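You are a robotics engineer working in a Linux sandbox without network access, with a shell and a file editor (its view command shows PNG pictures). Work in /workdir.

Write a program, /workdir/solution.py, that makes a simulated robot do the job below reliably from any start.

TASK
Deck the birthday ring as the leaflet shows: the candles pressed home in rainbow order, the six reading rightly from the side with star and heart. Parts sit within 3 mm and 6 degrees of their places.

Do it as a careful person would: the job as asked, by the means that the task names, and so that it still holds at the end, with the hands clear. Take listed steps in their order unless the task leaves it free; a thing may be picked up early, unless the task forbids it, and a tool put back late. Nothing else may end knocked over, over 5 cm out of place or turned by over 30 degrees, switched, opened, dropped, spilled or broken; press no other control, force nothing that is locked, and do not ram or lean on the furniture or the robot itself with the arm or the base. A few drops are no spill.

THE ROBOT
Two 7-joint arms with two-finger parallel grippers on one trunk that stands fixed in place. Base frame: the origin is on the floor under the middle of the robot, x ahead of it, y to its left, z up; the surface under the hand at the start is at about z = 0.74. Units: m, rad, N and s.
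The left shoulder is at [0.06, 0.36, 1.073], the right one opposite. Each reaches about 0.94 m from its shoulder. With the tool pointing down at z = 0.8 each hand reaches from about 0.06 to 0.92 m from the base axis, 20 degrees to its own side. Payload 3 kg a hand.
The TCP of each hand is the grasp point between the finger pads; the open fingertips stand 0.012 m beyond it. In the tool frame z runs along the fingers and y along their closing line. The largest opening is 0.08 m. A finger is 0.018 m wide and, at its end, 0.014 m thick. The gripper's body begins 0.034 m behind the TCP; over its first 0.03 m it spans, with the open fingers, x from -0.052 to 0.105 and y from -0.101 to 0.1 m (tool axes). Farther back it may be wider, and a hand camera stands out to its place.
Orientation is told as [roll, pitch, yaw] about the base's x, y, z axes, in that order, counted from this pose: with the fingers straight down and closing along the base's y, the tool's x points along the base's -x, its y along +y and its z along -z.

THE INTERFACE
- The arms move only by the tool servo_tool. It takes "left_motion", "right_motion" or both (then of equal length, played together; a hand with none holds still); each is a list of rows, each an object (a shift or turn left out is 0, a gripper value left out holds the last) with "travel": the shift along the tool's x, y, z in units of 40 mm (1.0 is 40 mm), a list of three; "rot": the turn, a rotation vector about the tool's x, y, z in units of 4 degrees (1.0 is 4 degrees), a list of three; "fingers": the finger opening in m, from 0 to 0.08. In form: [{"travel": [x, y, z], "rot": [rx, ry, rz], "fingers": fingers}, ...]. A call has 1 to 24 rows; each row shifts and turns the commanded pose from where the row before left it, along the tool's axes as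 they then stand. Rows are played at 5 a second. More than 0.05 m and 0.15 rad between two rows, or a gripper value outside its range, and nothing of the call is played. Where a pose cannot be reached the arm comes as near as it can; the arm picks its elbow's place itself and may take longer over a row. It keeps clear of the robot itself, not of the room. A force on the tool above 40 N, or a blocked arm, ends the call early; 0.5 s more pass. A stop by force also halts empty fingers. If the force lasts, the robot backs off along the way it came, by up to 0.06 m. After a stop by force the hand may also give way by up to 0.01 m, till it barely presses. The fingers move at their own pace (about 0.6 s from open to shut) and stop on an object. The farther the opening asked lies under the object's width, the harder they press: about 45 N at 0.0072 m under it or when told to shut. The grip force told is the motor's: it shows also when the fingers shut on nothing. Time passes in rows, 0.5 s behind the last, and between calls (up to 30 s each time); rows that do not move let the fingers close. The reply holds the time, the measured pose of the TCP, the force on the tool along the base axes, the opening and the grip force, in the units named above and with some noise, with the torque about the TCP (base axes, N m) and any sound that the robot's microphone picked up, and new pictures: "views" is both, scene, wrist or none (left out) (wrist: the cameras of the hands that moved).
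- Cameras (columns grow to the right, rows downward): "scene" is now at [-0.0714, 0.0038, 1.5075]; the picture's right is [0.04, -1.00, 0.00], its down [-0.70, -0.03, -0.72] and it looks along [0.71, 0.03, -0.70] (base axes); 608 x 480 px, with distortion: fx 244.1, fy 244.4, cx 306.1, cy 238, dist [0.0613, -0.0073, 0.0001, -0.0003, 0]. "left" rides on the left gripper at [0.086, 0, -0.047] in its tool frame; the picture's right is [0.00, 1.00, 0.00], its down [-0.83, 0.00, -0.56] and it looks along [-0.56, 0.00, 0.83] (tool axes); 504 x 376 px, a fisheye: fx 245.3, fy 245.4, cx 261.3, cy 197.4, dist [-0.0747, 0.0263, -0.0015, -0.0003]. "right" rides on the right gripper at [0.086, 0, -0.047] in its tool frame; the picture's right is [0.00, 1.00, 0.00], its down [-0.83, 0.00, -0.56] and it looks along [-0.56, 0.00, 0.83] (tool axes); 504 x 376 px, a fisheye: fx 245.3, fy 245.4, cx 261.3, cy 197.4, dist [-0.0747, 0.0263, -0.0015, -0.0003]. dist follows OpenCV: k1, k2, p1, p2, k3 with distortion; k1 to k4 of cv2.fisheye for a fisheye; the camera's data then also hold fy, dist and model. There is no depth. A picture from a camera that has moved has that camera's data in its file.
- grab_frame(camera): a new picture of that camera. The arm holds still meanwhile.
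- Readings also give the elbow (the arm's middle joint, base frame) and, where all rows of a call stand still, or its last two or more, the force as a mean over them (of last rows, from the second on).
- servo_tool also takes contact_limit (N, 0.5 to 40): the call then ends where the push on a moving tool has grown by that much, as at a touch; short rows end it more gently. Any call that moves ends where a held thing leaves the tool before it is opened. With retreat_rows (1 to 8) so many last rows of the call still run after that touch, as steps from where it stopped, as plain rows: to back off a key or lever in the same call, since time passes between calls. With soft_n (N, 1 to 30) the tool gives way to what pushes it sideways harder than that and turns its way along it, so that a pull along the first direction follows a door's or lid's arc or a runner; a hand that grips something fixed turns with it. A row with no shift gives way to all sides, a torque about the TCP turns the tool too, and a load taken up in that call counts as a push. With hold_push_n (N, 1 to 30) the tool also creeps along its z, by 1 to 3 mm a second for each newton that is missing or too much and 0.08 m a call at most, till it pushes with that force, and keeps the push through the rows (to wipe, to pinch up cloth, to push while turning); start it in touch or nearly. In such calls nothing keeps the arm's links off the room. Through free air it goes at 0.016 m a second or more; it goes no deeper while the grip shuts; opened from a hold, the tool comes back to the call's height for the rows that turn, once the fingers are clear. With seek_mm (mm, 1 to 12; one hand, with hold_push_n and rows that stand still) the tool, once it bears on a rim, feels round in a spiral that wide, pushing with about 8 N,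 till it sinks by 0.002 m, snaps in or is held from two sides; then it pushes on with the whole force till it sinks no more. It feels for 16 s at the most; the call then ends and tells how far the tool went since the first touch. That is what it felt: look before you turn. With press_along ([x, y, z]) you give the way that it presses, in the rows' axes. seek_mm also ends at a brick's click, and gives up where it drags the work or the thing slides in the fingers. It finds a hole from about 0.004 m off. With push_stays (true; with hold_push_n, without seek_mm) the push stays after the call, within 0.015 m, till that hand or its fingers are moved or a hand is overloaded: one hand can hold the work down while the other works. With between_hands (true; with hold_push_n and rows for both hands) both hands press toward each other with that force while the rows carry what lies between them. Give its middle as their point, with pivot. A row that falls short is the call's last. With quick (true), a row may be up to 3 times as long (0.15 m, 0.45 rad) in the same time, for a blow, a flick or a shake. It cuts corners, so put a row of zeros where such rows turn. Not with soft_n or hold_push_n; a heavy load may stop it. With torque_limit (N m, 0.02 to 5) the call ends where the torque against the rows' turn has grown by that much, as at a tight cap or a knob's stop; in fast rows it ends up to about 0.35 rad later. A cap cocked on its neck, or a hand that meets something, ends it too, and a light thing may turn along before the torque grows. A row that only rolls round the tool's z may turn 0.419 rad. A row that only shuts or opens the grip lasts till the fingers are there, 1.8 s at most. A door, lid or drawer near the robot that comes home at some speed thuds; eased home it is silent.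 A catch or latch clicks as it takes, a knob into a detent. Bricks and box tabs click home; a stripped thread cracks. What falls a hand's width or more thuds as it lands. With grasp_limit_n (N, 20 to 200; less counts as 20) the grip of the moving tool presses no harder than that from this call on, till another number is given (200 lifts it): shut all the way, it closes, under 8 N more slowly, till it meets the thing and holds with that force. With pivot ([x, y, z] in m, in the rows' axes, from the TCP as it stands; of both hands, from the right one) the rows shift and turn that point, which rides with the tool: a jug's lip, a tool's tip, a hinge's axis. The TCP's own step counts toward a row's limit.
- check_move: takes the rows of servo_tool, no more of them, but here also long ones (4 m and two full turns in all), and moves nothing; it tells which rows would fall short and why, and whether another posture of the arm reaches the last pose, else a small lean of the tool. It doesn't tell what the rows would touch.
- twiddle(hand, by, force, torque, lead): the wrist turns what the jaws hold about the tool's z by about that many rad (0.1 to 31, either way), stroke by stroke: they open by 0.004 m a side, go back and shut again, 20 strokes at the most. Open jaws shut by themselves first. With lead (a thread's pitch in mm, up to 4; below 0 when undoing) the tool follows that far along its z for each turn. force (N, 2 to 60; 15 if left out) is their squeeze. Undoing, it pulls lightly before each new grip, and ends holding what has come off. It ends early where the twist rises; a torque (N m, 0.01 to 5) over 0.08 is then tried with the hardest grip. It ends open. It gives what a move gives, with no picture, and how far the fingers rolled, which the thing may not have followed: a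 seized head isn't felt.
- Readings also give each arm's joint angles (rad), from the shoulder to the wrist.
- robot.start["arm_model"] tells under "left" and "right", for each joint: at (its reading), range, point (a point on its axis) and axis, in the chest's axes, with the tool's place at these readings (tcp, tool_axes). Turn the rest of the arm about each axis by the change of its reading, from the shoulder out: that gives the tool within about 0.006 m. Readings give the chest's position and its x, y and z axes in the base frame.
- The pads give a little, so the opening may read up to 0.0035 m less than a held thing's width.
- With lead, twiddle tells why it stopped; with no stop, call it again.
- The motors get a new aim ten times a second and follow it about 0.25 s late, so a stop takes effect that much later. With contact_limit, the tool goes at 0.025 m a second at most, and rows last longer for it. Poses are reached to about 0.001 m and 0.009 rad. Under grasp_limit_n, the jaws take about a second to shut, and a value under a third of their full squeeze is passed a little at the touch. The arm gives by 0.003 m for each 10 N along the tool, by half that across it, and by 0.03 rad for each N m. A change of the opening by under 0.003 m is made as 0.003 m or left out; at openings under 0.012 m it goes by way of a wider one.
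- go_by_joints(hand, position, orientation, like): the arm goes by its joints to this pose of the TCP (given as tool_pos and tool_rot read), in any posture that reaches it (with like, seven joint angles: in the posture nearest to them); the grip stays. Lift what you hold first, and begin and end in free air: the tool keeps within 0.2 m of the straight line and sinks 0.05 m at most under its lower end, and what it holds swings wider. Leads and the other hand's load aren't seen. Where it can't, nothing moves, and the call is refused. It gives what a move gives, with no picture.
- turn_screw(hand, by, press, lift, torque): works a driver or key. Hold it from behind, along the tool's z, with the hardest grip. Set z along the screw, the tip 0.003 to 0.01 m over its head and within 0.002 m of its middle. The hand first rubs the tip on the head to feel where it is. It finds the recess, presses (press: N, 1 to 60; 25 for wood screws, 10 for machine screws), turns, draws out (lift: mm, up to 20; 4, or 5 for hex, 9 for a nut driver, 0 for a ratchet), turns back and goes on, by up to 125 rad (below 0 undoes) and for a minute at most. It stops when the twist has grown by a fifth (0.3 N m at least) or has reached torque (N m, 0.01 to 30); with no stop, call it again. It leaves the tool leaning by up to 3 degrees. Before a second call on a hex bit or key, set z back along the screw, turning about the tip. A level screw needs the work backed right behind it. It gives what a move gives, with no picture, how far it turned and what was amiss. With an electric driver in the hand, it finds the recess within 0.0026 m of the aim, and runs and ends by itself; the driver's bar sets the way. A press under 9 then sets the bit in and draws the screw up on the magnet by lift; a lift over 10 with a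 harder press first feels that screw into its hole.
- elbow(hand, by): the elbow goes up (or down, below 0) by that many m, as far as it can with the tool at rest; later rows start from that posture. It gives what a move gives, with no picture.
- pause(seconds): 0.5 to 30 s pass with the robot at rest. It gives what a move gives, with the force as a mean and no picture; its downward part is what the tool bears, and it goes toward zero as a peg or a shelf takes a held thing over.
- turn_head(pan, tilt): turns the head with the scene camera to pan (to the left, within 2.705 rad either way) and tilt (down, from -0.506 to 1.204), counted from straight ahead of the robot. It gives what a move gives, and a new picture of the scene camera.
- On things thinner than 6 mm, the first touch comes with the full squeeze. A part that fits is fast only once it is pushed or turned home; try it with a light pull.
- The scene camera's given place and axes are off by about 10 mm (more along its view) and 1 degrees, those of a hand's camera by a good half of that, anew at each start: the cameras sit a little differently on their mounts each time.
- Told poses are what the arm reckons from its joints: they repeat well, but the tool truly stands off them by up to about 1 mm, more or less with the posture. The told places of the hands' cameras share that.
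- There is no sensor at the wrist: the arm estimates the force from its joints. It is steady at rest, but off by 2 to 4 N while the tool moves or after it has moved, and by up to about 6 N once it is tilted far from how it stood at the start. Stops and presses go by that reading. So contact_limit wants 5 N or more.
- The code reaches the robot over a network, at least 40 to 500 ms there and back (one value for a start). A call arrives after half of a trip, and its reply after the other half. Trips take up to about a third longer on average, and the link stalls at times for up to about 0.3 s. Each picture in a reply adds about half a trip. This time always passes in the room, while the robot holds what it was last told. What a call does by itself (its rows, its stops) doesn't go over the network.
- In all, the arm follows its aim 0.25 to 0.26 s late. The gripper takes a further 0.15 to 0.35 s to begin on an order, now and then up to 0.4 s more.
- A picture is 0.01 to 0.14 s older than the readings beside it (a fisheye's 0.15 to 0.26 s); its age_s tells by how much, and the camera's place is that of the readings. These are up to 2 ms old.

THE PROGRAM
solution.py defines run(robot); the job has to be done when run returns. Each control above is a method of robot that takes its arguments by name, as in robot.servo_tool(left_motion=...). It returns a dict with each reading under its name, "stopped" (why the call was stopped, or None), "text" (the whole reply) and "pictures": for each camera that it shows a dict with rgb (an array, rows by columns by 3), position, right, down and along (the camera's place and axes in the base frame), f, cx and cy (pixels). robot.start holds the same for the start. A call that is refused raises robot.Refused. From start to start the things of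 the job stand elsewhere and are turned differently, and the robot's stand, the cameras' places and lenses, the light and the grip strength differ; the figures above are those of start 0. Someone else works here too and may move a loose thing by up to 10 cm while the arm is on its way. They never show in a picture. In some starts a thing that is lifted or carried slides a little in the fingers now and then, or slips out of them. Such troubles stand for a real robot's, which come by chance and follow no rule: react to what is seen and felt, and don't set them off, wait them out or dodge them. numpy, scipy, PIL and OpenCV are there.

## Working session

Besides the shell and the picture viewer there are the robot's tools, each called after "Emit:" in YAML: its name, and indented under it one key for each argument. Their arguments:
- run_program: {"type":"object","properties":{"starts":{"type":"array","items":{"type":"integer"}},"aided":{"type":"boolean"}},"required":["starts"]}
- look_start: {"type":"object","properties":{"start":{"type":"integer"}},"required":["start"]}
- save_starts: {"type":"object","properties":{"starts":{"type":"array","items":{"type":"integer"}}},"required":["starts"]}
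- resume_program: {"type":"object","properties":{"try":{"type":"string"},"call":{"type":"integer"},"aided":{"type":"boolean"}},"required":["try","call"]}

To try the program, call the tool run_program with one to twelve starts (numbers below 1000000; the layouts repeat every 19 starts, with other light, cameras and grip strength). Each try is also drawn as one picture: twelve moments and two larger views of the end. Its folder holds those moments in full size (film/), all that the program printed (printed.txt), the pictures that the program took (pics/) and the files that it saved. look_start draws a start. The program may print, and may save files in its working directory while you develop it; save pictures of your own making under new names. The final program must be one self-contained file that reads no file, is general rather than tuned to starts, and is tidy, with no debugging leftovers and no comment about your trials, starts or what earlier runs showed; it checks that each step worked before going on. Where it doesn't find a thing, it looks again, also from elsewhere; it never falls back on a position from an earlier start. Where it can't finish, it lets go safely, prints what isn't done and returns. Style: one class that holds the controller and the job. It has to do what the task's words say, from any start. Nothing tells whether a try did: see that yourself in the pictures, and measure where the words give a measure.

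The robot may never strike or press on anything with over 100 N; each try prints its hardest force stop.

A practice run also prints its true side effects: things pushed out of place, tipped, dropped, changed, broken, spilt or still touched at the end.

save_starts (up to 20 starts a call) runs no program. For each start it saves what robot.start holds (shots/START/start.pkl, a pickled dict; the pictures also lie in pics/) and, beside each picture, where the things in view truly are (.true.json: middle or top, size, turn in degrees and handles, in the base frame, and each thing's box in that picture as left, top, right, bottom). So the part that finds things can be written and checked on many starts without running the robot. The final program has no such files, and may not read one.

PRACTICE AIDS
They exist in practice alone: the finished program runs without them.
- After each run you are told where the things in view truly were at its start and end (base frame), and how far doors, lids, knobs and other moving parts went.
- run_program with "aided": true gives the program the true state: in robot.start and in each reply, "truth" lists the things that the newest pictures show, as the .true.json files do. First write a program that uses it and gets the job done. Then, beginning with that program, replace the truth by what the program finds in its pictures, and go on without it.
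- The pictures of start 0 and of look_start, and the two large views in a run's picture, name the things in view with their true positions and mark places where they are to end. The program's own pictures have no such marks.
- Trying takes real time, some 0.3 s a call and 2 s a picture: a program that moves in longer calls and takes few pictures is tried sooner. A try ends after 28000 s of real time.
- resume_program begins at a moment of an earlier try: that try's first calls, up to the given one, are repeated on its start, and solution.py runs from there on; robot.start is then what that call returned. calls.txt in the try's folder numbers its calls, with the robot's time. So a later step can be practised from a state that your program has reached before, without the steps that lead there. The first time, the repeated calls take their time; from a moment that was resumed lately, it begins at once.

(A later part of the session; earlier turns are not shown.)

```bash
cd /workdir && cat dev/p5_job.py dev/debug.py
```

```text
class RingDecker:
    """Moves the robot, keeps track of where things are, and does the job step by step."""

    def __init__(self, robot):
        self.robot = robot
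        self.state = robot.start
        self.mounts = {}  # each camera's mounting error, once measured
        self.ring = None
        self.ring_views = []
        self.leaflet = None
        self.parts = {}  # the pose of each part that has been found
        self.seats = {}  # for parts standing in the ring: the place and the pose in the ring's frame
        self.done = set()
        self.hand = None  # the hand at work; the other one is parked
        self.held = None  # the held part's pose in the tool's frame
        self.snapped = False

    # ---------------------------------------------------------------- moving

    @property
    def tool(self):
        pose = pose_at(self.state[f"{self.hand}_tool_pos"])
        pose[:3, :3] = Rotation.from_euler("xyz", self.state[f"{self.hand}_tool_rot"]).as_matrix()
        return pose @ FINGERS_DOWN

    @property
    def width(self):
        return self.state[f"{self.hand}_width"]

    def play(self, rows, **options):
        """Plays rows on the working hand; tells whether they ran to their end."""
        for first in range(0, len(rows), 24):
            motion = {f"{self.hand}_motion": rows[first:first + 24]}
            self.state = self.robot.servo_tool(**motion, **options)
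            self.snapped |= "snap" in self.state["text"]
            if self.state["stopped"]:
                return False
        return True

    def fingers(self, opening):
        self.play([{"fingers": opening}] + [{"travel": [0, 0, 0]}] * 2)

    def move(self, goal, step=0.04, **options):
        return self.play(rows_along([self.tool] + way_between(self.hand, self.tool, goal, step)),
                         **options)

    def settle(self, goal, tolerance=0.0003):
        """Corrects what a move has left between the tool and its goal."""
        for _ in range(4):
            if distance(self.tool, goal) < tolerance:
                break
            if not self.move(goal, 0.01):
                return False
        return distance(self.tool, goal) < 0.003

    def travel(self, goal, opening=None):
        """Goes up, across and down to the goal, drawing the arm in where reach or room is short."""
        start, end = raised(self.tool), raised(goal)
        leaflet = np.zeros((0, 4)) if self.leaflet is None else leaflet_balls(self.leaflet)
        for back in np.arange(0, 0.21, 0.04):
            stops = [self.tool, start, self.drawn_in(start, back), self.drawn_in(end, back), end, goal]
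            legs = [way_between(self.hand, a, b) if not np.allclose(a, b) else []
                    for a, b in zip(stops, stops[1:])]
            if all(arm_state(self.hand, pose)[0] < STRETCH and clearance(pose, 0.08, leaflet) > 0
                   for pose in legs[2][:-1]):
                break
        rows = rows_along(stops[:1] + sum(legs, []))
        if opening is not None and rows:
            rows[min(len(legs[0]), len(rows) - 1)]["fingers"] = opening
        return self.play(rows) and self.settle(goal, 0.004)

    def drawn_in(self, pose, by):
        return shifted(pose, circle(-by, 1, bearing(self.hand, pose[:3, 3]))[0])

    def park(self):
        if self.hand is not None:
            side = SIDE[self.hand]
            self.travel(tool_pose([0.36, side * 0.56, 1.06], side * 0.3), 0.08)
        self.hand = None

    def use(self, hand):
        if hand != self.hand:
            self.park()
            self.hand = hand
        if hand not in self.mounts:
            self.calibrate()

    def push_down(self, depth, force):
        """Goes straight down by that much, or until the push has grown to that force."""
        return self.move(shifted(self.tool, [0, 0, -depth]), 0.002, contact_limit=force)

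    def ease(self):
        """Takes back what push is left, so that the hand stays put when it lets go."""
        for _ in range(3):
            push = self.state[f"{self.hand}_wrist_force"][2]
            if push < 6:
                break
            self.move(shifted(self.tool, [0, 0, (push - 2) / 2000]))

    # ---------------------------------------------------------------- seeing

    def look(self):
        self.play([{"travel": [0, 0, 0]}], views="wrist")
        return make_view(self.state["pictures"][self.hand], self.mounts.get(self.hand, np.zeros(6)))

    def look_at(self, spot, turn=0.0, tilt=0.0):
        """A view of a spot from travel height, turned from the arm's own bearing by `turn`."""
        heading = bearing(self.hand, spot) + SIDE[self.hand] * turn
        back = circle(0.04 + 0.25 * tilt, 1, heading)[0]
        pose = tool_pose([*(spot - back)[:2], TRAVEL_HEIGHT], heading, tilt)
        leaflet = leaflet_balls(self.leaflet)
        for _ in range(40):
            if arm_state(self.hand, pose)[0] < 0.69 and clearance(pose, 0.08, leaflet) > 0.02:
                break
            pose = self.drawn_in(pose, 0.01)
        self.travel(pose, 0.08)
        return self.look()

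    def overview(self):
        """Parks the hand, and finds the ring and the leaflet with the head's camera."""
        self.park()
        for pan in (None, 0.25, -0.25, 0.0):
            reply = (self.robot.grab_frame(camera="scene") if pan is None
                     else self.robot.turn_head(pan=pan, tilt=0.8))
            view = make_view(reply["pictures"]["scene"], np.zeros(6))
            ring, met = refine([view], "ring", None, search_ring(view),
                               [0.02, 0.02, 0.02, 1e-3, 1e-3, 0.1], reaches=(3, 2, 2))
            if met > 0.35:
                view.pose = shifted(view.pose, [0, 0, RING_TOP - ring[2, 3]])
                self.set_ring(ring)
                self.leaflet = search_leaflet(view)
                return view
        raise RuntimeError("the ring can't be seen")

    def set_ring(self, seen):
        self.ring = pose_at([*seen[:2, 3], RING_TOP], yaw_of(seen))
        for name, (_, seat) in self.seats.items():
            self.parts[name] = self.ring @ seat

    def fit_ring(self, view):
        """The ring's pose as this view shows it, or None; looks all over if it has been moved."""
        loose = self.hand not in self.mounts
        slack = [0.01, 0.01, 0.02, 0.02, 0.02, 0.1] if loose else [0.01, 0.01, 0.003, 0.005, 0.005, 0.1]
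        near = refine([view], "ring", None, self.ring, slack, reaches=(12, 6, 3, 2))
        if near[1] < 0.7:
            anywhere = refine([view], "ring", None, search_ring(view), slack)
            if places_met(view, anywhere[0]) > 1.15 * places_met(view, near[0]) + 5:
                near = anywhere
        return near[0] if near[1] > 0.45 and places_met(view, near[0]) > 25 else None

    def calibrate(self):
        """Measures how the working hand's camera sits, from views of the ring from several sides."""
        for attempt in range(3):
            views = [self.look_at(self.ring[:3, 3], turn + 0.15 * attempt, tilt)
                     for turn, tilt in ((-1.4, 0), (-0.3, 0.35), (0.3, -0.12), (1.2, 0))]
            poses = [self.fit_ring(view) for view in views]
            if all(pose is not None for pose in poses):
                mount, ring, errors = fit_mount(views, poses)
                if max(errors) < 1.5:
                    self.mounts[self.hand] = mount
                    self.set_ring(ring)
                    self.leaflet = fit_leaflet(views, self.leaflet)
                    self.ring_views = views
                    return
            hand = self.hand
            self.overview()
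            self.hand = hand
        raise RuntimeError(f"the {self.hand} camera can't be measured against the ring")

    def locate(self, name, views, lying=False):
        """Looks for a part in the views and notes its pose; tells whether it was there."""
        shape = (FREE_SHAPES if lying else SEATED_SHAPES)[name]
        near = self.parts.get(name)
        if near is not None and (lean_of(near) > 0.8) != lying:
            near = None
        twin = self.parts.get({"star": "yellow", "yellow": "star"}.get(name))
        pose, score = search_part(views, name, shape, postures(name, lying), near, twin)
        if score < 0.45:
            return False
        spin = 0.2 if name in FIGURES else 1e-4
        slack = [0.005] * 3 + [0.2, 0.2, spin] if lying else [0.01, 0.01, 0.0007, 0.005, 0.005, spin]
        pose, met = refine(views, name, shape, pose, slack)
        if met < 0.3 or overlap(views, name, shape, pose) < 0.5:
            return False
        self.parts[name] = pose
        return True

    def guess_spots(self, names, views):
        """Where the colours of these parts show in the views, best guess first."""
        found = [search_part(views, name, FREE_SHAPES[name], postures(name, lying)[::2])
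                 for name in names for lying in (False, True)]
        found.sort(key=lambda pair: -pair[1])
        return [pose[:3, 3] for pose, score in found if score > 0.2]

    def find(self, names, spots):
        """Looks closely at the spots, then all over the table, until these parts are located."""
        missing = list(names)
        for name in missing:
            self.parts.pop(name, None)
            self.seats.pop(name, None)
        sweep = [np.array([x, y, TABLE]) for y in (0.4, 0.13, -0.13, -0.4) for x in (0.75, 0.45)]
        spots, visited, asked_head = list(spots), [], False
        while missing and len(visited) < 16:
            if not spots and not asked_head:
                spots, asked_head = self.guess_spots(missing, [self.overview()])[:3], True
            if not spots and not sweep:
                break
            spot = (spots or sweep).pop(0)
            if any(np.linalg.norm((spot - other)[:2]) < 0.04 for other in visited):
                continue
            visited.append(spot)
            self.use(min(HANDS, key=lambda hand: np.linalg.norm(spot - SHOULDERS[hand])
                         - 0.05 * (hand == self.hand)))
            views = [self.look_at(spot, turn) for turn in (0.7, -0.7)]
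            missing = [name for name in missing
                       if not (self.locate(name, views) or self.locate(name, views, lying=True))]
            spots = self.guess_spots(missing, views)[:1] + spots
        if missing:
            raise RuntimeError(f"can't find the {', '.join(missing)}")

    def track_held(self, name, view):
        """Measures the part in the fingers again; gives how far its foot has moved, or None."""
        shape, before = FREE_SHAPES[name], self.tool @ self.held
        guess = max((shifted(before, [0, 0, -slide]) for slide in np.arange(-0.012, 0.04, 0.002)),
                    key=lambda pose: overlap([view], name, shape, pose))
        pose, met = refine([view], name, shape, guess, [0.0005, 0.0007, 0.02, 0.03, 0.03, 0.03],
                           before, np.linalg.inv(self.held)[:3, 3], (10, 5, 3, 2))
        if self.width < 0.004 or met < 0.3:
            return None
        self.held = np.linalg.inv(self.tool) @ pose
        return distance(pose, before)

    # ---------------------------------------------------------------- handling one part

    def obstacles(self, name):
        return np.vstack([ring_balls(self.ring), leaflet_balls(self.leaflet)]
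                         + [part_balls(other, pose) for other, pose in self.parts.items()
                            if other != name])

    def plan(self, name):
        """The next transfer of a part: home, or to a free place from where home is easier."""
        obstacles = self.obstacles(name)
        best = plan_transfer(name, self.parts[name], name, self.ring, obstacles)
        total = best.cost
        taken = [place for place, _ in self.seats.values()]
        for place in CANDLES if name in CANDLES else FIGURES:
            if total > RELAY_COST and place != name and place not in taken:
                first = plan_transfer(name, self.parts[name], place, self.ring, obstacles)
                if first.cost + RELAY_COST < total:
                    second = plan_transfer(name, self.ring @ first.seat, name, self.ring, obstacles)
                    if first.cost + second.cost + RELAY_COST < total:
                        best, total = first, first.cost + second.cost + RELAY_COST
        best.cost = total
        return best

    def over(self, pose, opening):
        """That tool pose, lifted until the whole hand is above the standing parts."""
        middles, halves = hand_boxes(opening)
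        lowest = (carry(pose, middles)[:, 2] - halves @ np.abs(pose[2, :3])).min()
        return shifted(pose, [0, 0, max(ABOVE_PARTS - lowest, 0)])

    def let_go(self, opening):
        self.ease()
        self.fingers(opening)
        self.held = None
        self.move(self.over(self.tool, opening), 0.015)

    def pick(self, name, plan):
        """Takes the part and lifts it clear; tells whether it is firmly in the fingers."""
        self.use(plan.hand)
        opening, planned = opening_for(name, plan.grip), self.parts[name]
        lying = lean_of(planned) > 0.8
        self.travel(self.over(planned @ plan.grip, opening), opening)
        if not self.locate(name, [self.look()], lying):
            return False
        pose = min((self.parts[name] @ turn for turn in symmetries(name)),
                   key=lambda turned: np.linalg.norm(turn_between(turned, planned)))
        if distance(pose, planned) > 0.008 or np.linalg.norm(turn_between(pose, planned)) > 0.2:
            return False
        goal = pose @ plan.grip
        self.settle(self.over(goal, opening), 0.0006)
        if not self.move(goal, 0.005, contact_limit=8) or not self.settle(goal, 0.001):
            self.let_go(opening)
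            return False
        self.fingers(0.0)
        thickness = 0.015 if name in CANDLES else 0.052 if by_edges(name, plan.grip) else 0.008
        if abs(self.width - thickness) > 0.004 + 0.05 * thickness:
            self.let_go(opening)
            return False
        spin = 0.05 if name in FIGURES else 1e-4
        pose, _ = refine([self.look()], name, (FREE_SHAPES if lying else SEATED_SHAPES)[name], pose,
                         [0.002, 0.002, 0.0005, 0.007, 0.007, spin], reaches=(10, 5, 3, 2))
        self.held = np.linalg.inv(self.tool) @ pose
        self.seats.pop(name, None)
        self.move(shifted(self.tool, [0, 0, 0.026]), 0.008)
        slid = self.track_held(name, self.look())
        if slid is not None and slid < 0.005:
            return True
        if slid is not None:
            self.push_down(max((self.tool @ self.held)[2, 3] - pose[2, 3], 0) + 0.002, 8)
        self.let_go(opening)
        return False

    def aim(self, name, plan, height):
        """The tool pose that holds the part's foot that high over its place, from a fresh look."""
        view = self.look()
        if self.track_held(name, view) is None:
            return None
        ring = self.fit_ring(view)
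        if ring is None:
            return None
        self.set_ring(ring)
        seat = self.ring @ plan.seat
        seat[:3, 3] = carry(ring, plan.seat[:3, 3] * [1, 1, 0] + [0, 0, height])
        return seat @ np.linalg.inv(self.held)

    def approach(self, name, plan):
        """Carries the part until it hangs over its place, following the ring if that has moved."""
        for _ in range(4):
            grip = np.linalg.inv(self.held)
            cost, plan.seat = best_setting(self.hand, name, plan.place, grip, self.ring,
                                           self.obstacles(name))
            if cost == np.inf:
                return False
            self.travel(raised(self.ring @ plan.seat @ grip))
            goal = self.aim(name, plan, 0.005)
            if goal is None:
                return False
            if np.linalg.norm((goal - self.tool)[:2, 3]) < 0.015:
                return self.move(shifted(goal, [0, 0, 0.03]), 0.03) and self.move(goal, 0.01)
        return False

    def insert(self, name, plan):
        """Lowers the part into its hole, looking again and trying nearby where it meets the rim."""
        for offset in [np.zeros(3)] * 2 + list(circle(0.0013, 4)) + list(circle(0.0022, 6)):
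            goal = self.aim(name, plan, 0.003)
            if goal is None:
                return False
            self.settle(goal @ pose_at(offset))
            depth = 0.003 + RING_TOP - FOOT
            home = self.tool[2, 3] - depth
            self.push_down(depth + 0.004, 8)
            if self.tool[2, 3] - home < 0.004:
                return self.width > 0.004
            self.move(goal, 0.01)
        return False

    def press_home(self, name, plan):
        """Presses the held candle until it snaps; from above, should it slide in the fingers."""
        opening, level = opening_for(name, plan.grip), self.tool[2, 3]
        for force in (15, 22, 29):
            if self.snapped or self.tool[2, 3] < level - 0.005:
                break
            self.push_down(force / 1700 + 0.003, force)
            self.ease()
        self.let_go(opening)
        if not self.snapped:
            over = self.tool
            top = self.ring @ plan.seat @ [0, 0, 0.095, 1]
            goal = shifted(over, top[:3] - carry(over, [0, 0, 0.012]) + [0, 0, 0.012])
            self.fingers(0.0)
            self.settle(goal)
            for force in (20, 30):
                if not self.snapped:
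                    self.push_down(0.015 + force / 1700, force)
            self.move(over, 0.015)
            self.fingers(opening)

    def sits(self, name, seat, views, ring):
        """Whether the views show the part at that seat in the ring."""
        shape, due = SEATED_SHAPES[name], ring @ seat
        spin = 0.1 if name in FIGURES else 1e-4
        pose, met = refine(views, name, shape, due, [0.001, 0.001, 0.005, 0.05, 0.05, spin])
        return (met > 0.3 and distance(pose, due) < 0.003
                and np.linalg.norm(turn_between(pose, due)) < np.radians(6))

    def transfer(self, name, plan):
        """Picks the part up and sets it at the planned place; tells whether it now sits there."""
        origin = self.parts[name]
        if not self.pick(name, plan):
            return False
        self.snapped = False
        if not (self.approach(name, plan) and self.insert(name, plan)):
            self.put_back(name, origin, opening_for(name, plan.grip))
            return False
        if name in CANDLES and plan.place == name:
            self.press_home(name, plan)
        else:
            self.let_go(opening_for(name, plan.grip))
        self.seats[name] = (plan.place, plan.seat)
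        view = self.look()
        ring = self.fit_ring(view)
        self.set_ring(self.ring if ring is None else ring)
        return self.sits(name, plan.seat, [view], self.ring if ring is None else ring)

    def put_back(self, name, origin, opening):
        """Returns a part that is still held to where it was taken from, and lets go."""
        if self.width > 0.004:
            self.travel(shifted(origin, [0, 0, 0.024]) @ np.linalg.inv(self.held))
            self.settle(shifted(origin, [0, 0, 0.022]) @ np.linalg.inv(self.held))
            self.push_down(0.024, 8)
        self.let_go(opening)

    # ---------------------------------------------------------------- the job

    def survey(self):
        for self.hand in HANDS:
            self.park()
        self.overview()
        self.use("right")
        for group in (CANDLES, FIGURES):
            spots = self.guess_spots(group, self.ring_views)
            self.find(group, [np.median(spots, 0)] if spots else [])

    def do_step(self, names):
        """Brings the parts of one of the leaflet's steps home, the more awkward one first."""
        for _ in range(8 * len(names)):
            plans = {name: self.plan(name) for name in names if name not in self.done}
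            if not plans:
                return
            possible = [name for name in plans if plans[name].cost < np.inf]
            if not possible:
                raise RuntimeError(f"no hand has room and reach for the {' or '.join(plans)}")
            name = max(possible, key=lambda part: round(plans[part].cost / RELAY_COST))
            if not self.transfer(name, plans[name]):
                self.find([name], [self.tool[:3, 3], self.parts[name][:3, 3]])
            elif plans[name].place == name:
                self.done.add(name)
        if not self.done.issuperset(names):
            raise RuntimeError(f"too many tries at the {' and '.join(names)}")

    def inspect(self):
        """Looks the ring over from two sides; gives the parts that don't sit at their places."""
        views = [self.look_at(self.ring[:3, 3], turn) for turn in (0.7, -0.7)]
        rings = [self.fit_ring(view) for view in views]
        return [name for name in PLACES
                if not any(ring is not None and self.sits(name, place_of(name), [view], ring)
                           for view, ring in zip(views, rings))]

    def run(self):
        try:
            self.survey()
            for _ in range(3):
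                for names in STEPS:
                    self.do_step(names)
                amiss = self.inspect()
                self.done.difference_update(amiss)
                if not amiss:
                    break
                self.find(amiss, [self.ring[:3, 3]])
        except (RuntimeError, self.robot.Refused) as trouble:
            print(f"Stopped: {trouble}.")
        self.park()
        left = [name for name in PLACES if name not in self.done]
        print(f"Not at its place: {', '.join(left)}." if left else "The ring is decked.")


def run(robot):
    RingDecker(robot).run()


# ---- development harness (not part of the final program)
def _install():
    import pickle, time
    out = open('trace.txt', 'w'); log = []
    def fmt(x):
        if isinstance(x, np.ndarray) and x.shape == (4, 4):
            return '<%.1f %.1f %.1f y%.1f l%.1f>' % (*(x[:3, 3] * 1000), np.degrees(yaw_of(x)), np.degrees(min(lean_of(x), np.pi - lean_of(x))))
        if isinstance(x, np.ndarray): return str(np.round(x, 3).tolist()) if x.size < 8 else '[..]'
        if isinstance(x, SimpleNamespace):
            return 'view' if hasattr(x, 'rgb') else 'plan(%s %s %.1f)' % (getattr(x, 'hand', ''), getattr(x, 'place', ''), x.cost)
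        if isinstance(x, (list, tuple)): return '[' + ','.join(fmt(i) for i in x[:9]) + ']'
        if isinstance(x, (float, np.floating)): return '%.4g' % x
        return str(x)
    depth = [0]; G = globals(); me = []
    def say(s): out.write(' ' * depth[0] + s + '\n'); out.flush()
    def wrap(name):
        f = getattr(RingDecker, name)
        def g(self, *a, **k):
            me[:] = [self]
            big = name in ('transfer', 'find', 'calibrate', 'inspect', 'insert', 'press_home', 'pick', 'approach', 'put_back', 'overview')
            if big: say('%s %s' % (name.upper(), ' '.join(fmt(i) for i in a))); depth[0] += 1
            try: r = f(self, *a, **k)
            finally:
                if big: depth[0] -= 1
            if name == 'play':
                h = self.hand; s = self.state
                if 'views' in k: log.append(dict(n=len(log), hand=h, reply=dict(s), mount=self.mounts.get(h), held=self.held, ring=self.ring, parts=dict(self.parts), leaflet=self.leaflet))
                extra = [l for l in s['text'].replace(';', '\n').split('\n') if 'heard' in l or 'reach' in l]
                say('~%d %s %s F%s w%.4f t%.0f %s %s %s' % (len(a[0]), h[0], fmt(self.tool), s[h + '_wrist_force'], self.width, s['clock'], 'pic%d' % (len(log) - 1) if 'views' in k else k or '', s['stopped'] or '', extra or ''))
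            elif name == 'track_held': say('held %s moved %s' % (fmt(self.held), fmt(r)))
            elif name == 'locate': say('locate %s %s %s %s' % (a[0], a[2:] or k or '', r, fmt(self.parts.get(a[0]))))
            elif name == 'overview': say('ring %s leaflet %s' % (fmt(self.ring), fmt(self.leaflet)))
            elif name == 'calibrate': say('mount %s ring %s leaflet %s' % (fmt(self.mounts[self.hand] * 1000), fmt(self.ring), fmt(self.leaflet)))
            else: say('%s %s -> %s' % (name, a[0] if a and isinstance(a[0], str) else '', fmt(r)))
            if name in ('pick', 'approach', 'insert', 'sits', 'transfer') and not r: print('!', name, a[0], 't%.0f' % self.state['clock'])
            return r
        setattr(RingDecker, name, g)
    for n in 'play transfer find calibrate inspect insert press_home pick approach put_back overview track_held locate sits aim plan'.split(): wrap(n)
    def wrapf(name, show):
        f = G[name]
        def g(*a, **k):
            r = f(*a, **k); s = show(a, r)
            if s: say(s)
            return r
        G[name] = g
    wrapf('refine', lambda a, r: '  fit %s %s met %.2f' % (a[1], fmt(r[0]), r[1]))
    wrapf('fit_mount', lambda a, r: '  mount errors %s' % fmt(r[2]))
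    def run(robot):
        t = time.process_time()
        try: RingDecker(robot).run()
        finally: pickle.dump(log, open('log.pkl', 'wb')); print('cpu %.0f s' % (time.process_time() - t))
    G['run'] = run
_install()
```

Emit:
run_program:
  starts: [2]
  aided: true

```text
start 2: the program ran to its end; ended at 431 s after 283 calls; force stops 0; side effects: none; picture: runs/010_start2/film.png
truly, at the start (base frame, m): birthday ring middle [0.56, 0.1, 0.753], turned -98.0 degrees; number six middle [0.641, 0.389, 0.801], turned -26.0 degrees; wooden star middle [0.62, 0.344, 0.785], turned -26.0 degrees; wooden heart middle [0.663, 0.434, 0.783], turned -26.0 degrees; birthday candle middle [0.609, -0.171, 0.797], turned -72.0 degrees; birthday candle middle [0.567, -0.237, 0.797], turned -72.0 degrees; birthday candle middle [0.536, -0.142, 0.797], turned -72.0 degrees; birthday candle middle [0.624, -0.219, 0.797], turned -72.0 degrees; birthday candle middle [0.552, -0.19, 0.797], turned -72.0 degrees; birthday candle middle [0.593, -0.124, 0.797], turned -72.0 degrees; candle block middle [0.58, -0.18, 0.754], turned -72.0 degrees; figure holder middle [0.641, 0.389, 0.753], turned -116.0 degrees; leaflet middle [0.891, 0.125, 0.873], turned -85.0 degrees
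truly, at the end (base frame, m): birthday ring middle [0.561, 0.1, 0.753], turned -98.0 degrees; number six middle [0.66, 0.087, 0.801], turned -97.0 degrees; wooden star middle [0.472, 0.147, 0.785], turned -98.0 degrees; wooden heart middle [0.463, 0.079, 0.783], turned -97.0 degrees; birthday candle middle [0.523, 0.193, 0.798], turned -49.0 degrees; birthday candle middle [0.591, 0.195, 0.798], turned -95.0 degrees; birthday candle middle [0.645, 0.154, 0.798], turned -139.0 degrees; birthday candle middle [0.628, 0.026, 0.798], turned -35.0 degrees; birthday candle middle [0.565, 0.0, 0.798], turned -80.0 degrees; birthday candle middle [0.499, 0.021, 0.798], turned -35.0 degrees; figure holder middle [0.641, 0.389, 0.753], turned -116.0 degrees
The ring is decked.
cpu 13 s
```

View /workdir/runs/010_start2/film.png

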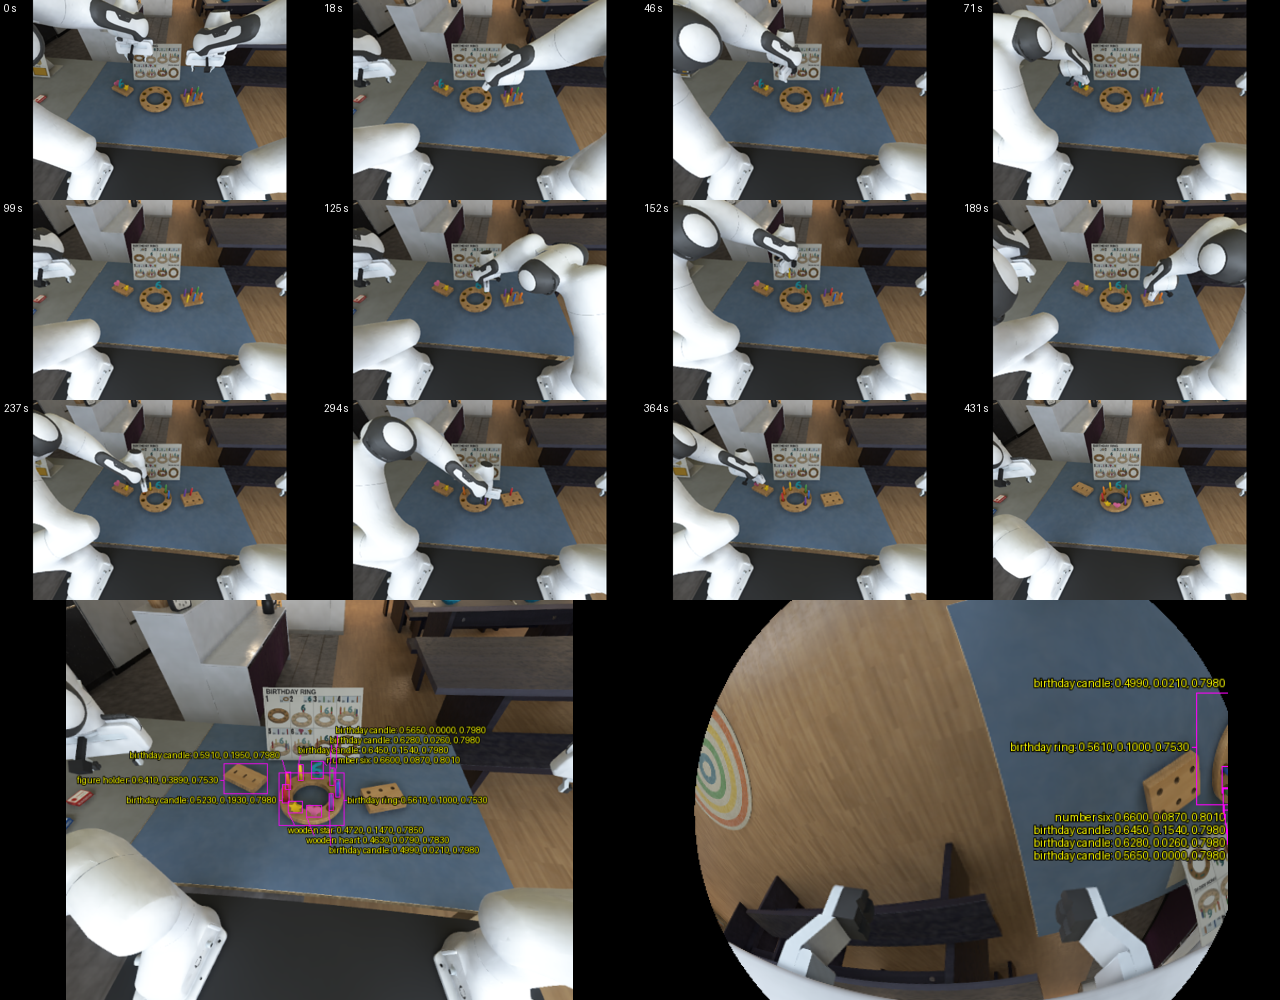

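```bash
cd /workdir && ls runs/010_start2 && wc runs/010_start2/trace.txt && head -150 runs/010_start2/trace.txt | cut -c1-170
```

```text
calls.txt
film
film.png
log.pkl
pics
printed.txt
solution.py
trace.txt
  645  6963 41520 runs/010_start2/trace.txt
~11 l <359.4 560.1 1059.8 y-162.9 l0.2> F[0.2, -0.3, -0.8] w0.0799 t3   
~11 r <361.0 -559.6 1060.1 y163.0 l0.2> F[-1.5, 0.8, -0.6] w0.0799 t6   
OVERVIEW 
   fit ring <580.6 102.6 786.0 y-0.0 l0.3> met 0.35
   fit ring <574.4 101.8 792.1 y-98.5 l0.3> met 0.77
ring <574.4 101.8 766.0 y-98.5 l0.0> leaflet <822.0 118.0 0.0 y4.4 l0.0>
CALIBRATE 
 ~21 r <598.2 66.3 963.2 y-58.1 l0.1> F[-0.4, 0.4, -2.3] w0.0799 t12   
 ~1 r <595.6 68.8 959.0 y-58.1 l0.0> F[-1.7, 1.9, -0.3] w0.0799 t14   
 ~1 r <595.6 68.7 958.9 y-58.1 l0.0> F[-1.6, 1.9, -0.2] w0.0799 t15 pic0  
 ~14 r <509.9 -8.5 959.3 y-120.5 l20.1> F[-0.3, 2.1, -0.7] w0.0799 t18   
 ~1 r <509.2 -8.8 959.7 y-120.4 l20.1> F[-1.2, 1.5, 0.5] w0.0799 t19 pic1  
 ~10 r <565.4 97.5 960.9 y-155.2 l7.0> F[-1.0, 0.0, 0.4] w0.0799 t22   
 ~1 r <565.2 97.3 960.0 y-155.3 l7.0> F[-0.4, -0.3, -1.0] w0.0799 t22 pic2  
 ~9 r <538.7 120.7 960.6 y152.8 l0.2> F[-1.1, 0.6, -1.3] w0.0799 t25   
 ~1 r <539.0 120.3 960.7 y153.0 l0.2> F[-2.1, 1.3, -0.8] w0.0799 t26 pic3  
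   fit ring <562.0 103.0 764.0 y-98.2 l0.1> met 1.04
   fit ring <563.4 99.4 764.9 y-98.3 l0.1> met 0.92
   fit ring <561.6 97.5 764.0 y-98.2 l0.2> met 0.94
   fit ring <558.4 97.0 764.1 y-98.3 l0.2> met 0.97
   mount errors [0.1212,0.1358,0.144,0.1214]
mount [1.704, 0.311, -1.96, -0.341, 7.648, -5.522] ring <559.5 100.4 766.0 y-97.7 l0.0> leaflet <794.0 120.0 0.0 y5.2 l0.0>
FIND [red,orange,yellow,green,blue,purple] [[0.594, -0.188, 0.75]]
 ~8 r <557.4 -173.5 960.4 y158.0 l0.2> F[-1.0, 0.8, -1.5] w0.0799 t30   
 ~1 r <557.2 -173.3 960.6 y158.0 l0.4> F[-1.9, 0.8, -2.3] w0.0799 t31 pic4  
 ~12 r <572.0 -221.9 959.2 y-122.1 l0.3> F[-1.4, 2.2, -0.5] w0.0799 t34   
 ~1 r <572.0 -222.1 958.7 y-122.2 l0.3> F[-2.4, 2.0, 0.0] w0.0799 t35 pic5  
   fit red <607.9 -170.7 750.1 y-0.0 l0.0> met 0.79
 locate red  True <607.9 -170.7 750.1 y-0.0 l0.0>
   fit orange <566.6 -236.9 749.8 y-0.0 l0.0> met 0.68
 locate orange  True <566.6 -236.9 749.8 y-0.0 l0.0>
   fit yellow <535.0 -142.3 750.4 y0.0 l0.0> met 0.73
 locate yellow  True <535.0 -142.3 750.4 y0.0 l0.0>
   fit green <623.5 -218.2 750.0 y-0.0 l0.1> met 0.79
 locate green  True <623.5 -218.2 750.0 y-0.0 l0.1>
   fit blue <550.8 -189.6 750.1 y-0.0 l0.1> met 0.77
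 locate blue  True <550.8 -189.6 750.1 y-0.0 l0.1>
   fit purple <591.9 -123.4 750.0 y-0.0 l0.1> met 0.76
 locate purple  True <591.9 -123.4 750.0 y-0.0 l0.1>
find  -> None
FIND [six,star,heart] [[0.653, 0.419, 0.747]]
 ~12 r <359.3 -560.1 1061.3 y162.6 l0.1> F[-1.9, 2.2, -1.8] w0.0799 t41   
 CALIBRATE 
  ~19 l <571.8 138.3 961.7 y71.9 l0.3> F[0.0, 0.1, 0.6] w0.0799 t45   
  ~1 l <571.7 138.8 961.3 y72.2 l0.2> F[0.5, 0.8, 0.6] w0.0799 t46 pic6  
  ~13 l <468.6 190.7 960.2 y135.5 l20.1> F[0.7, 1.3, 0.5] w0.0799 t49   
  ~1 l <468.7 190.3 960.3 y135.3 l20.0> F[0.2, 1.1, 0.5] w0.0799 t50 pic7  
  ~9 l <549.3 101.6 960.5 y169.9 l7.3> F[0.0, 0.6, 0.1] w0.0799 t52   
  ~1 l <549.6 101.9 960.4 y169.8 l7.2> F[-0.7, 1.1, 1.1] w0.0799 t53 pic8  
  ~9 l <529.9 74.1 960.1 y-138.5 l0.4> F[0.3, 1.4, 1.4] w0.0799 t55   
  ~1 l <530.1 73.6 959.8 y-138.6 l0.3> F[-0.7, 0.1, 0.8] w0.0799 t56 pic9  
    fit ring <560.0 90.5 750.8 y-97.1 l0.4> met 1.03
    fit ring <571.3 93.6 754.7 y-97.2 l0.5> met 0.92
    fit ring <567.0 102.6 750.0 y-97.1 l0.1> met 0.94
    fit ring <563.9 109.1 751.1 y-97.1 l0.2> met 0.95
    mount errors [0.1409,0.2044,0.1509,0.1734]
 mount [-2.873, 0.312, -17.608, -1.871, -3.863, 13.305] ring <559.3 100.5 766.0 y-97.9 l0.0> leaflet <792.0 120.0 0.0 y5.0 l0.0>
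 ~10 l <625.8 390.5 960.4 y-134.3 l0.2> F[-0.1, 2.4, 1.1] w0.0799 t59   
 ~1 l <625.8 391.0 960.2 y-134.3 l0.0> F[0.3, 1.9, 0.9] w0.0799 t60 pic10  
 ~12 l <620.2 441.7 959.9 y145.4 l0.3> F[-1.0, -0.4, 1.1] w0.0799 t63   
 ~1 l <620.2 441.9 960.1 y145.6 l0.3> F[-0.4, -0.3, 1.0] w0.0799 t64 pic11  
   fit six <640.2 389.4 750.6 y-26.4 l0.0> met 0.52
 locate six  True <640.2 389.4 750.6 y-26.4 l0.0>
   fit star <619.1 344.3 750.2 y154.4 l0.0> met 0.65
 locate star  True <619.1 344.3 750.2 y154.4 l0.0>
   fit heart <662.3 434.6 750.1 y154.2 l0.0> met 0.82
 locate heart  True <662.3 434.6 750.1 y154.2 l0.0>
find  -> None
plan six -> plan(left six 0.6)
TRANSFER six plan(left six 0.6)
 PICK six plan(left six 0.6)
  ~5 l <640.8 389.2 877.3 y153.8 l5.3> F[0.3, -1.0, 1.5] w0.0322 t66   
  ~1 l <640.8 389.2 877.0 y153.8 l5.3> F[0.4, -0.8, 1.0] w0.0322 t67 pic12  
    fit six <639.0 389.2 750.8 y-26.9 l0.4> met 0.84
  locate six (np.False_,) True <639.0 389.2 750.8 y-26.9 l0.4>
  ~1 l <639.1 390.1 876.9 y153.3 l5.2> F[0.9, 0.3, 0.1] w0.0322 t68   
  ~11 l <639.6 389.2 827.6 y152.8 l5.1> F[0.5, 0.4, 2.1] w0.0322 t70 {'contact_limit': 8}  
  ~1 l <639.3 390.3 826.4 y152.8 l4.8> F[-0.9, -0.9, 1.5] w0.0322 t71   
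  ~3 l <639.3 390.4 826.4 y153.3 l4.7> F[0.4, -0.6, 0.7] w0.0077 t73   
  ~1 l <639.3 390.4 826.4 y153.3 l4.7> F[0.3, -0.4, 0.5] w0.0077 t74 pic13  
    fit six <638.9 389.1 750.5 y-27.7 l0.8> met 0.93
  ~4 l <638.1 390.3 852.0 y153.3 l4.6> F[0.9, 2.2, 0.9] w0.0079 t75   
  ~1 l <638.2 390.2 852.4 y153.3 l4.7> F[0.8, 2.4, -0.7] w0.0079 t76 pic14  
    fit six <638.2 388.8 776.5 y-27.5 l1.0> met 0.93
  held <5.6 -0.3 75.7 y-179.2 l4.6> moved 0.0005345
 pick six -> True
 APPROACH six plan(left six 0.6)
  ~14 l <657.8 86.3 959.4 y82.9 l4.4> F[0.4, 0.7, 1.5] w0.0079 t79   
  ~1 l <657.9 86.4 959.1 y83.0 l4.5> F[1.5, 1.6, 0.5] w0.0079 t80 pic15  
    fit six <657.5 86.0 882.9 y-97.5 l0.1> met 0.80
  held <5.5 -0.8 76.0 y-179.4 l4.6> moved 0.00058
    fit ring <559.1 100.0 765.1 y-97.9 l0.1> met 0.94
  aim six -> <658.6 86.9 846.2 y82.6 l4.6>
  ~3 l <658.4 87.0 876.6 y82.5 l4.5> F[1.1, 0.7, -0.1] w0.0079 t81   
  ~4 l <658.6 87.3 845.3 y82.5 l4.5> F[0.9, -0.3, 1.4] w0.0079 t83   
 approach six -> True
 INSERT six plan(left six 0.6)
  ~1 l <658.5 87.4 845.3 y82.5 l4.5> F[0.7, 0.1, 1.6] w0.0079 t84 pic16  
    fit six <658.0 86.2 769.1 y-97.9 l0.5> met 0.78
  held <4.7 -0.7 76.1 y-179.6 l4.0> moved 0.0008293
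    fit ring <559.2 100.6 765.5 y-97.9 l0.2> met 0.58
    fit ring <559.2 100.5 765.4 y-0.0 l0.1> met 0.28
    fit ring <559.2 100.6 765.5 y-97.9 l0.2> met 0.58
  aim six -> <658.9 87.5 844.5 y82.4 l4.0>
  ~1 l <659.3 87.7 844.5 y82.6 l4.0> F[-1.6, 0.1, 0.5] w0.0079 t84   
  ~1 l <659.2 87.8 844.6 y82.6 l4.0> F[-1.7, 0.1, 0.4] w0.0079 t85   
  ~1 l <658.2 86.3 844.8 y82.0 l4.0> F[0.0, 1.5, -0.5] w0.0079 t86   
  ~1 l <659.2 87.6 844.5 y82.6 l4.0> F[0.7, 2.1, 0.1] w0.0079 t87   
  ~12 l <659.2 87.7 826.5 y82.6 l4.0> F[0.3, 1.0, 0.2] w0.0079 t90 {'contact_limit': 8} stopped in row 12 (left hand): the force on the tool changed by as much as was ask
 insert six -> True
 ~3 l <659.2 87.7 826.5 y82.6 l4.0> F[0.6, 0.7, -0.2] w0.0319 t92   
 ~4 l <659.3 87.7 876.4 y82.6 l4.0> F[0.4, 0.8, -0.1] w0.0319 t93   
 ~1 l <659.4 87.6 876.8 y82.6 l4.0> F[0.3, 1.0, 0.1] w0.0319 t94 pic17  
   fit ring <559.3 100.3 765.5 y-97.9 l0.1> met 0.74
   fit six <658.4 86.4 748.2 y-98.0 l2.6> met 0.79
 sits six -> True
transfer six -> True
plan green -> plan(right green 0.2)
plan yellow -> plan(left yellow 0.2)
TRANSFER green plan(right green 0.2)
 PICK green plan(right green 0.2)
  ~21 l <359.2 560.4 1060.8 y-162.6 l0.2> F[0.4, 1.5, 1.0] w0.0799 t99   
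  ~15 r <623.7 -218.6 875.4 y-120.0 l0.2> F[-1.1, 0.7, 0.5] w0.0317 t102   
  ~1 r <623.2 -218.5 875.8 y-120.0 l0.1> F[-2.0, 0.6, -0.1] w0.0317 t103 pic18  
    fit green <623.6 -219.2 750.2 y0.0 l0.1> met 0.72
  locate green (np.False_,) True <623.6 -219.2 750.2 y0.0 l0.1>
  ~1 r <623.8 -219.0 875.8 y-120.0 l0.4> F[-1.4, 0.7, -0.5] w0.0317 t104   
  ~11 r <623.9 -219.3 824.3 y-119.9 l0.4> F[-1.8, 0.7, 1.3] w0.0317 t107 {'contact_limit': 8}  
  ~3 r <623.8 -219.2 824.3 y-119.9 l0.4> F[-1.7, 0.8, 1.2] w0.0149 t108   
  ~1 r <623.8 -219.2 824.3 y-119.9 l0.4> F[-1.8, 0.7, 1.2] w0.0149 t109 pic19  
    fit green <623.5 -219.0 750.4 y-0.0 l0.2> met 0.68
  ~4 r <623.8 -219.3 849.9 y-119.9 l0.4> F[0.6, 2.0, -0.9] w0.0149 t110   
  ~1 r <623.8 -219.1 849.8 y-119.9 l0.4> F[0.6, 1.9, -0.8] w0.0149 t111 pic20  
    fit green <624.4 -217.0 776.9 y-0.1 l1.5> met 0.78
  held <-1.8 0.9 73.0 y-119.8 l1.3> moved 0.002313
 pick green -> True
 APPROACH green plan(right green 0.2)
  ~10 r <627.6 25.8 960.6 y-82.8 l1.3> F[0.2, -0.3, -0.1] w0.0149 t114   
  ~1 r <627.2 25.7 960.4 y-82.9 l1.2> F[-1.1, 1.9, 1.1] w0.0149 t115 pic21  
    fit green <626.8 26.1 887.3 y36.9 l0.3> met 0.80
  held <-2.0 0.5 73.1 y-119.8 l1.5> moved 0.0004254
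    fit ring <559.5 99.8 766.6 y-97.7 l0.1> met 0.89
  aim green -> <626.9 25.7 844.6 y-82.5 l1.5>
  ~3 r <627.5 26.2 874.7 y-82.6 l1.5> F[-1.7, 0.9, -0.9] w0.0149 t116   
  ~4 r <626.7 25.1 844.6 y-82.6 l1.5> F[-1.7, 0.7, -1.7] w0.0149 t117   
 approach green -> True
 INSERT green plan(right green 0.2)
  ~1 r <626.6 25.2 844.8 y-82.6 l1.5> F[-1.8, 0.6, -1.7] w0.0149 t118 pic22  
    fit green <626.8 24.9 771.9 y37.2 l0.2> met 0.79
  held <-1.6 0.4 72.9 y-119.8 l1.3> moved 0.0005075
```

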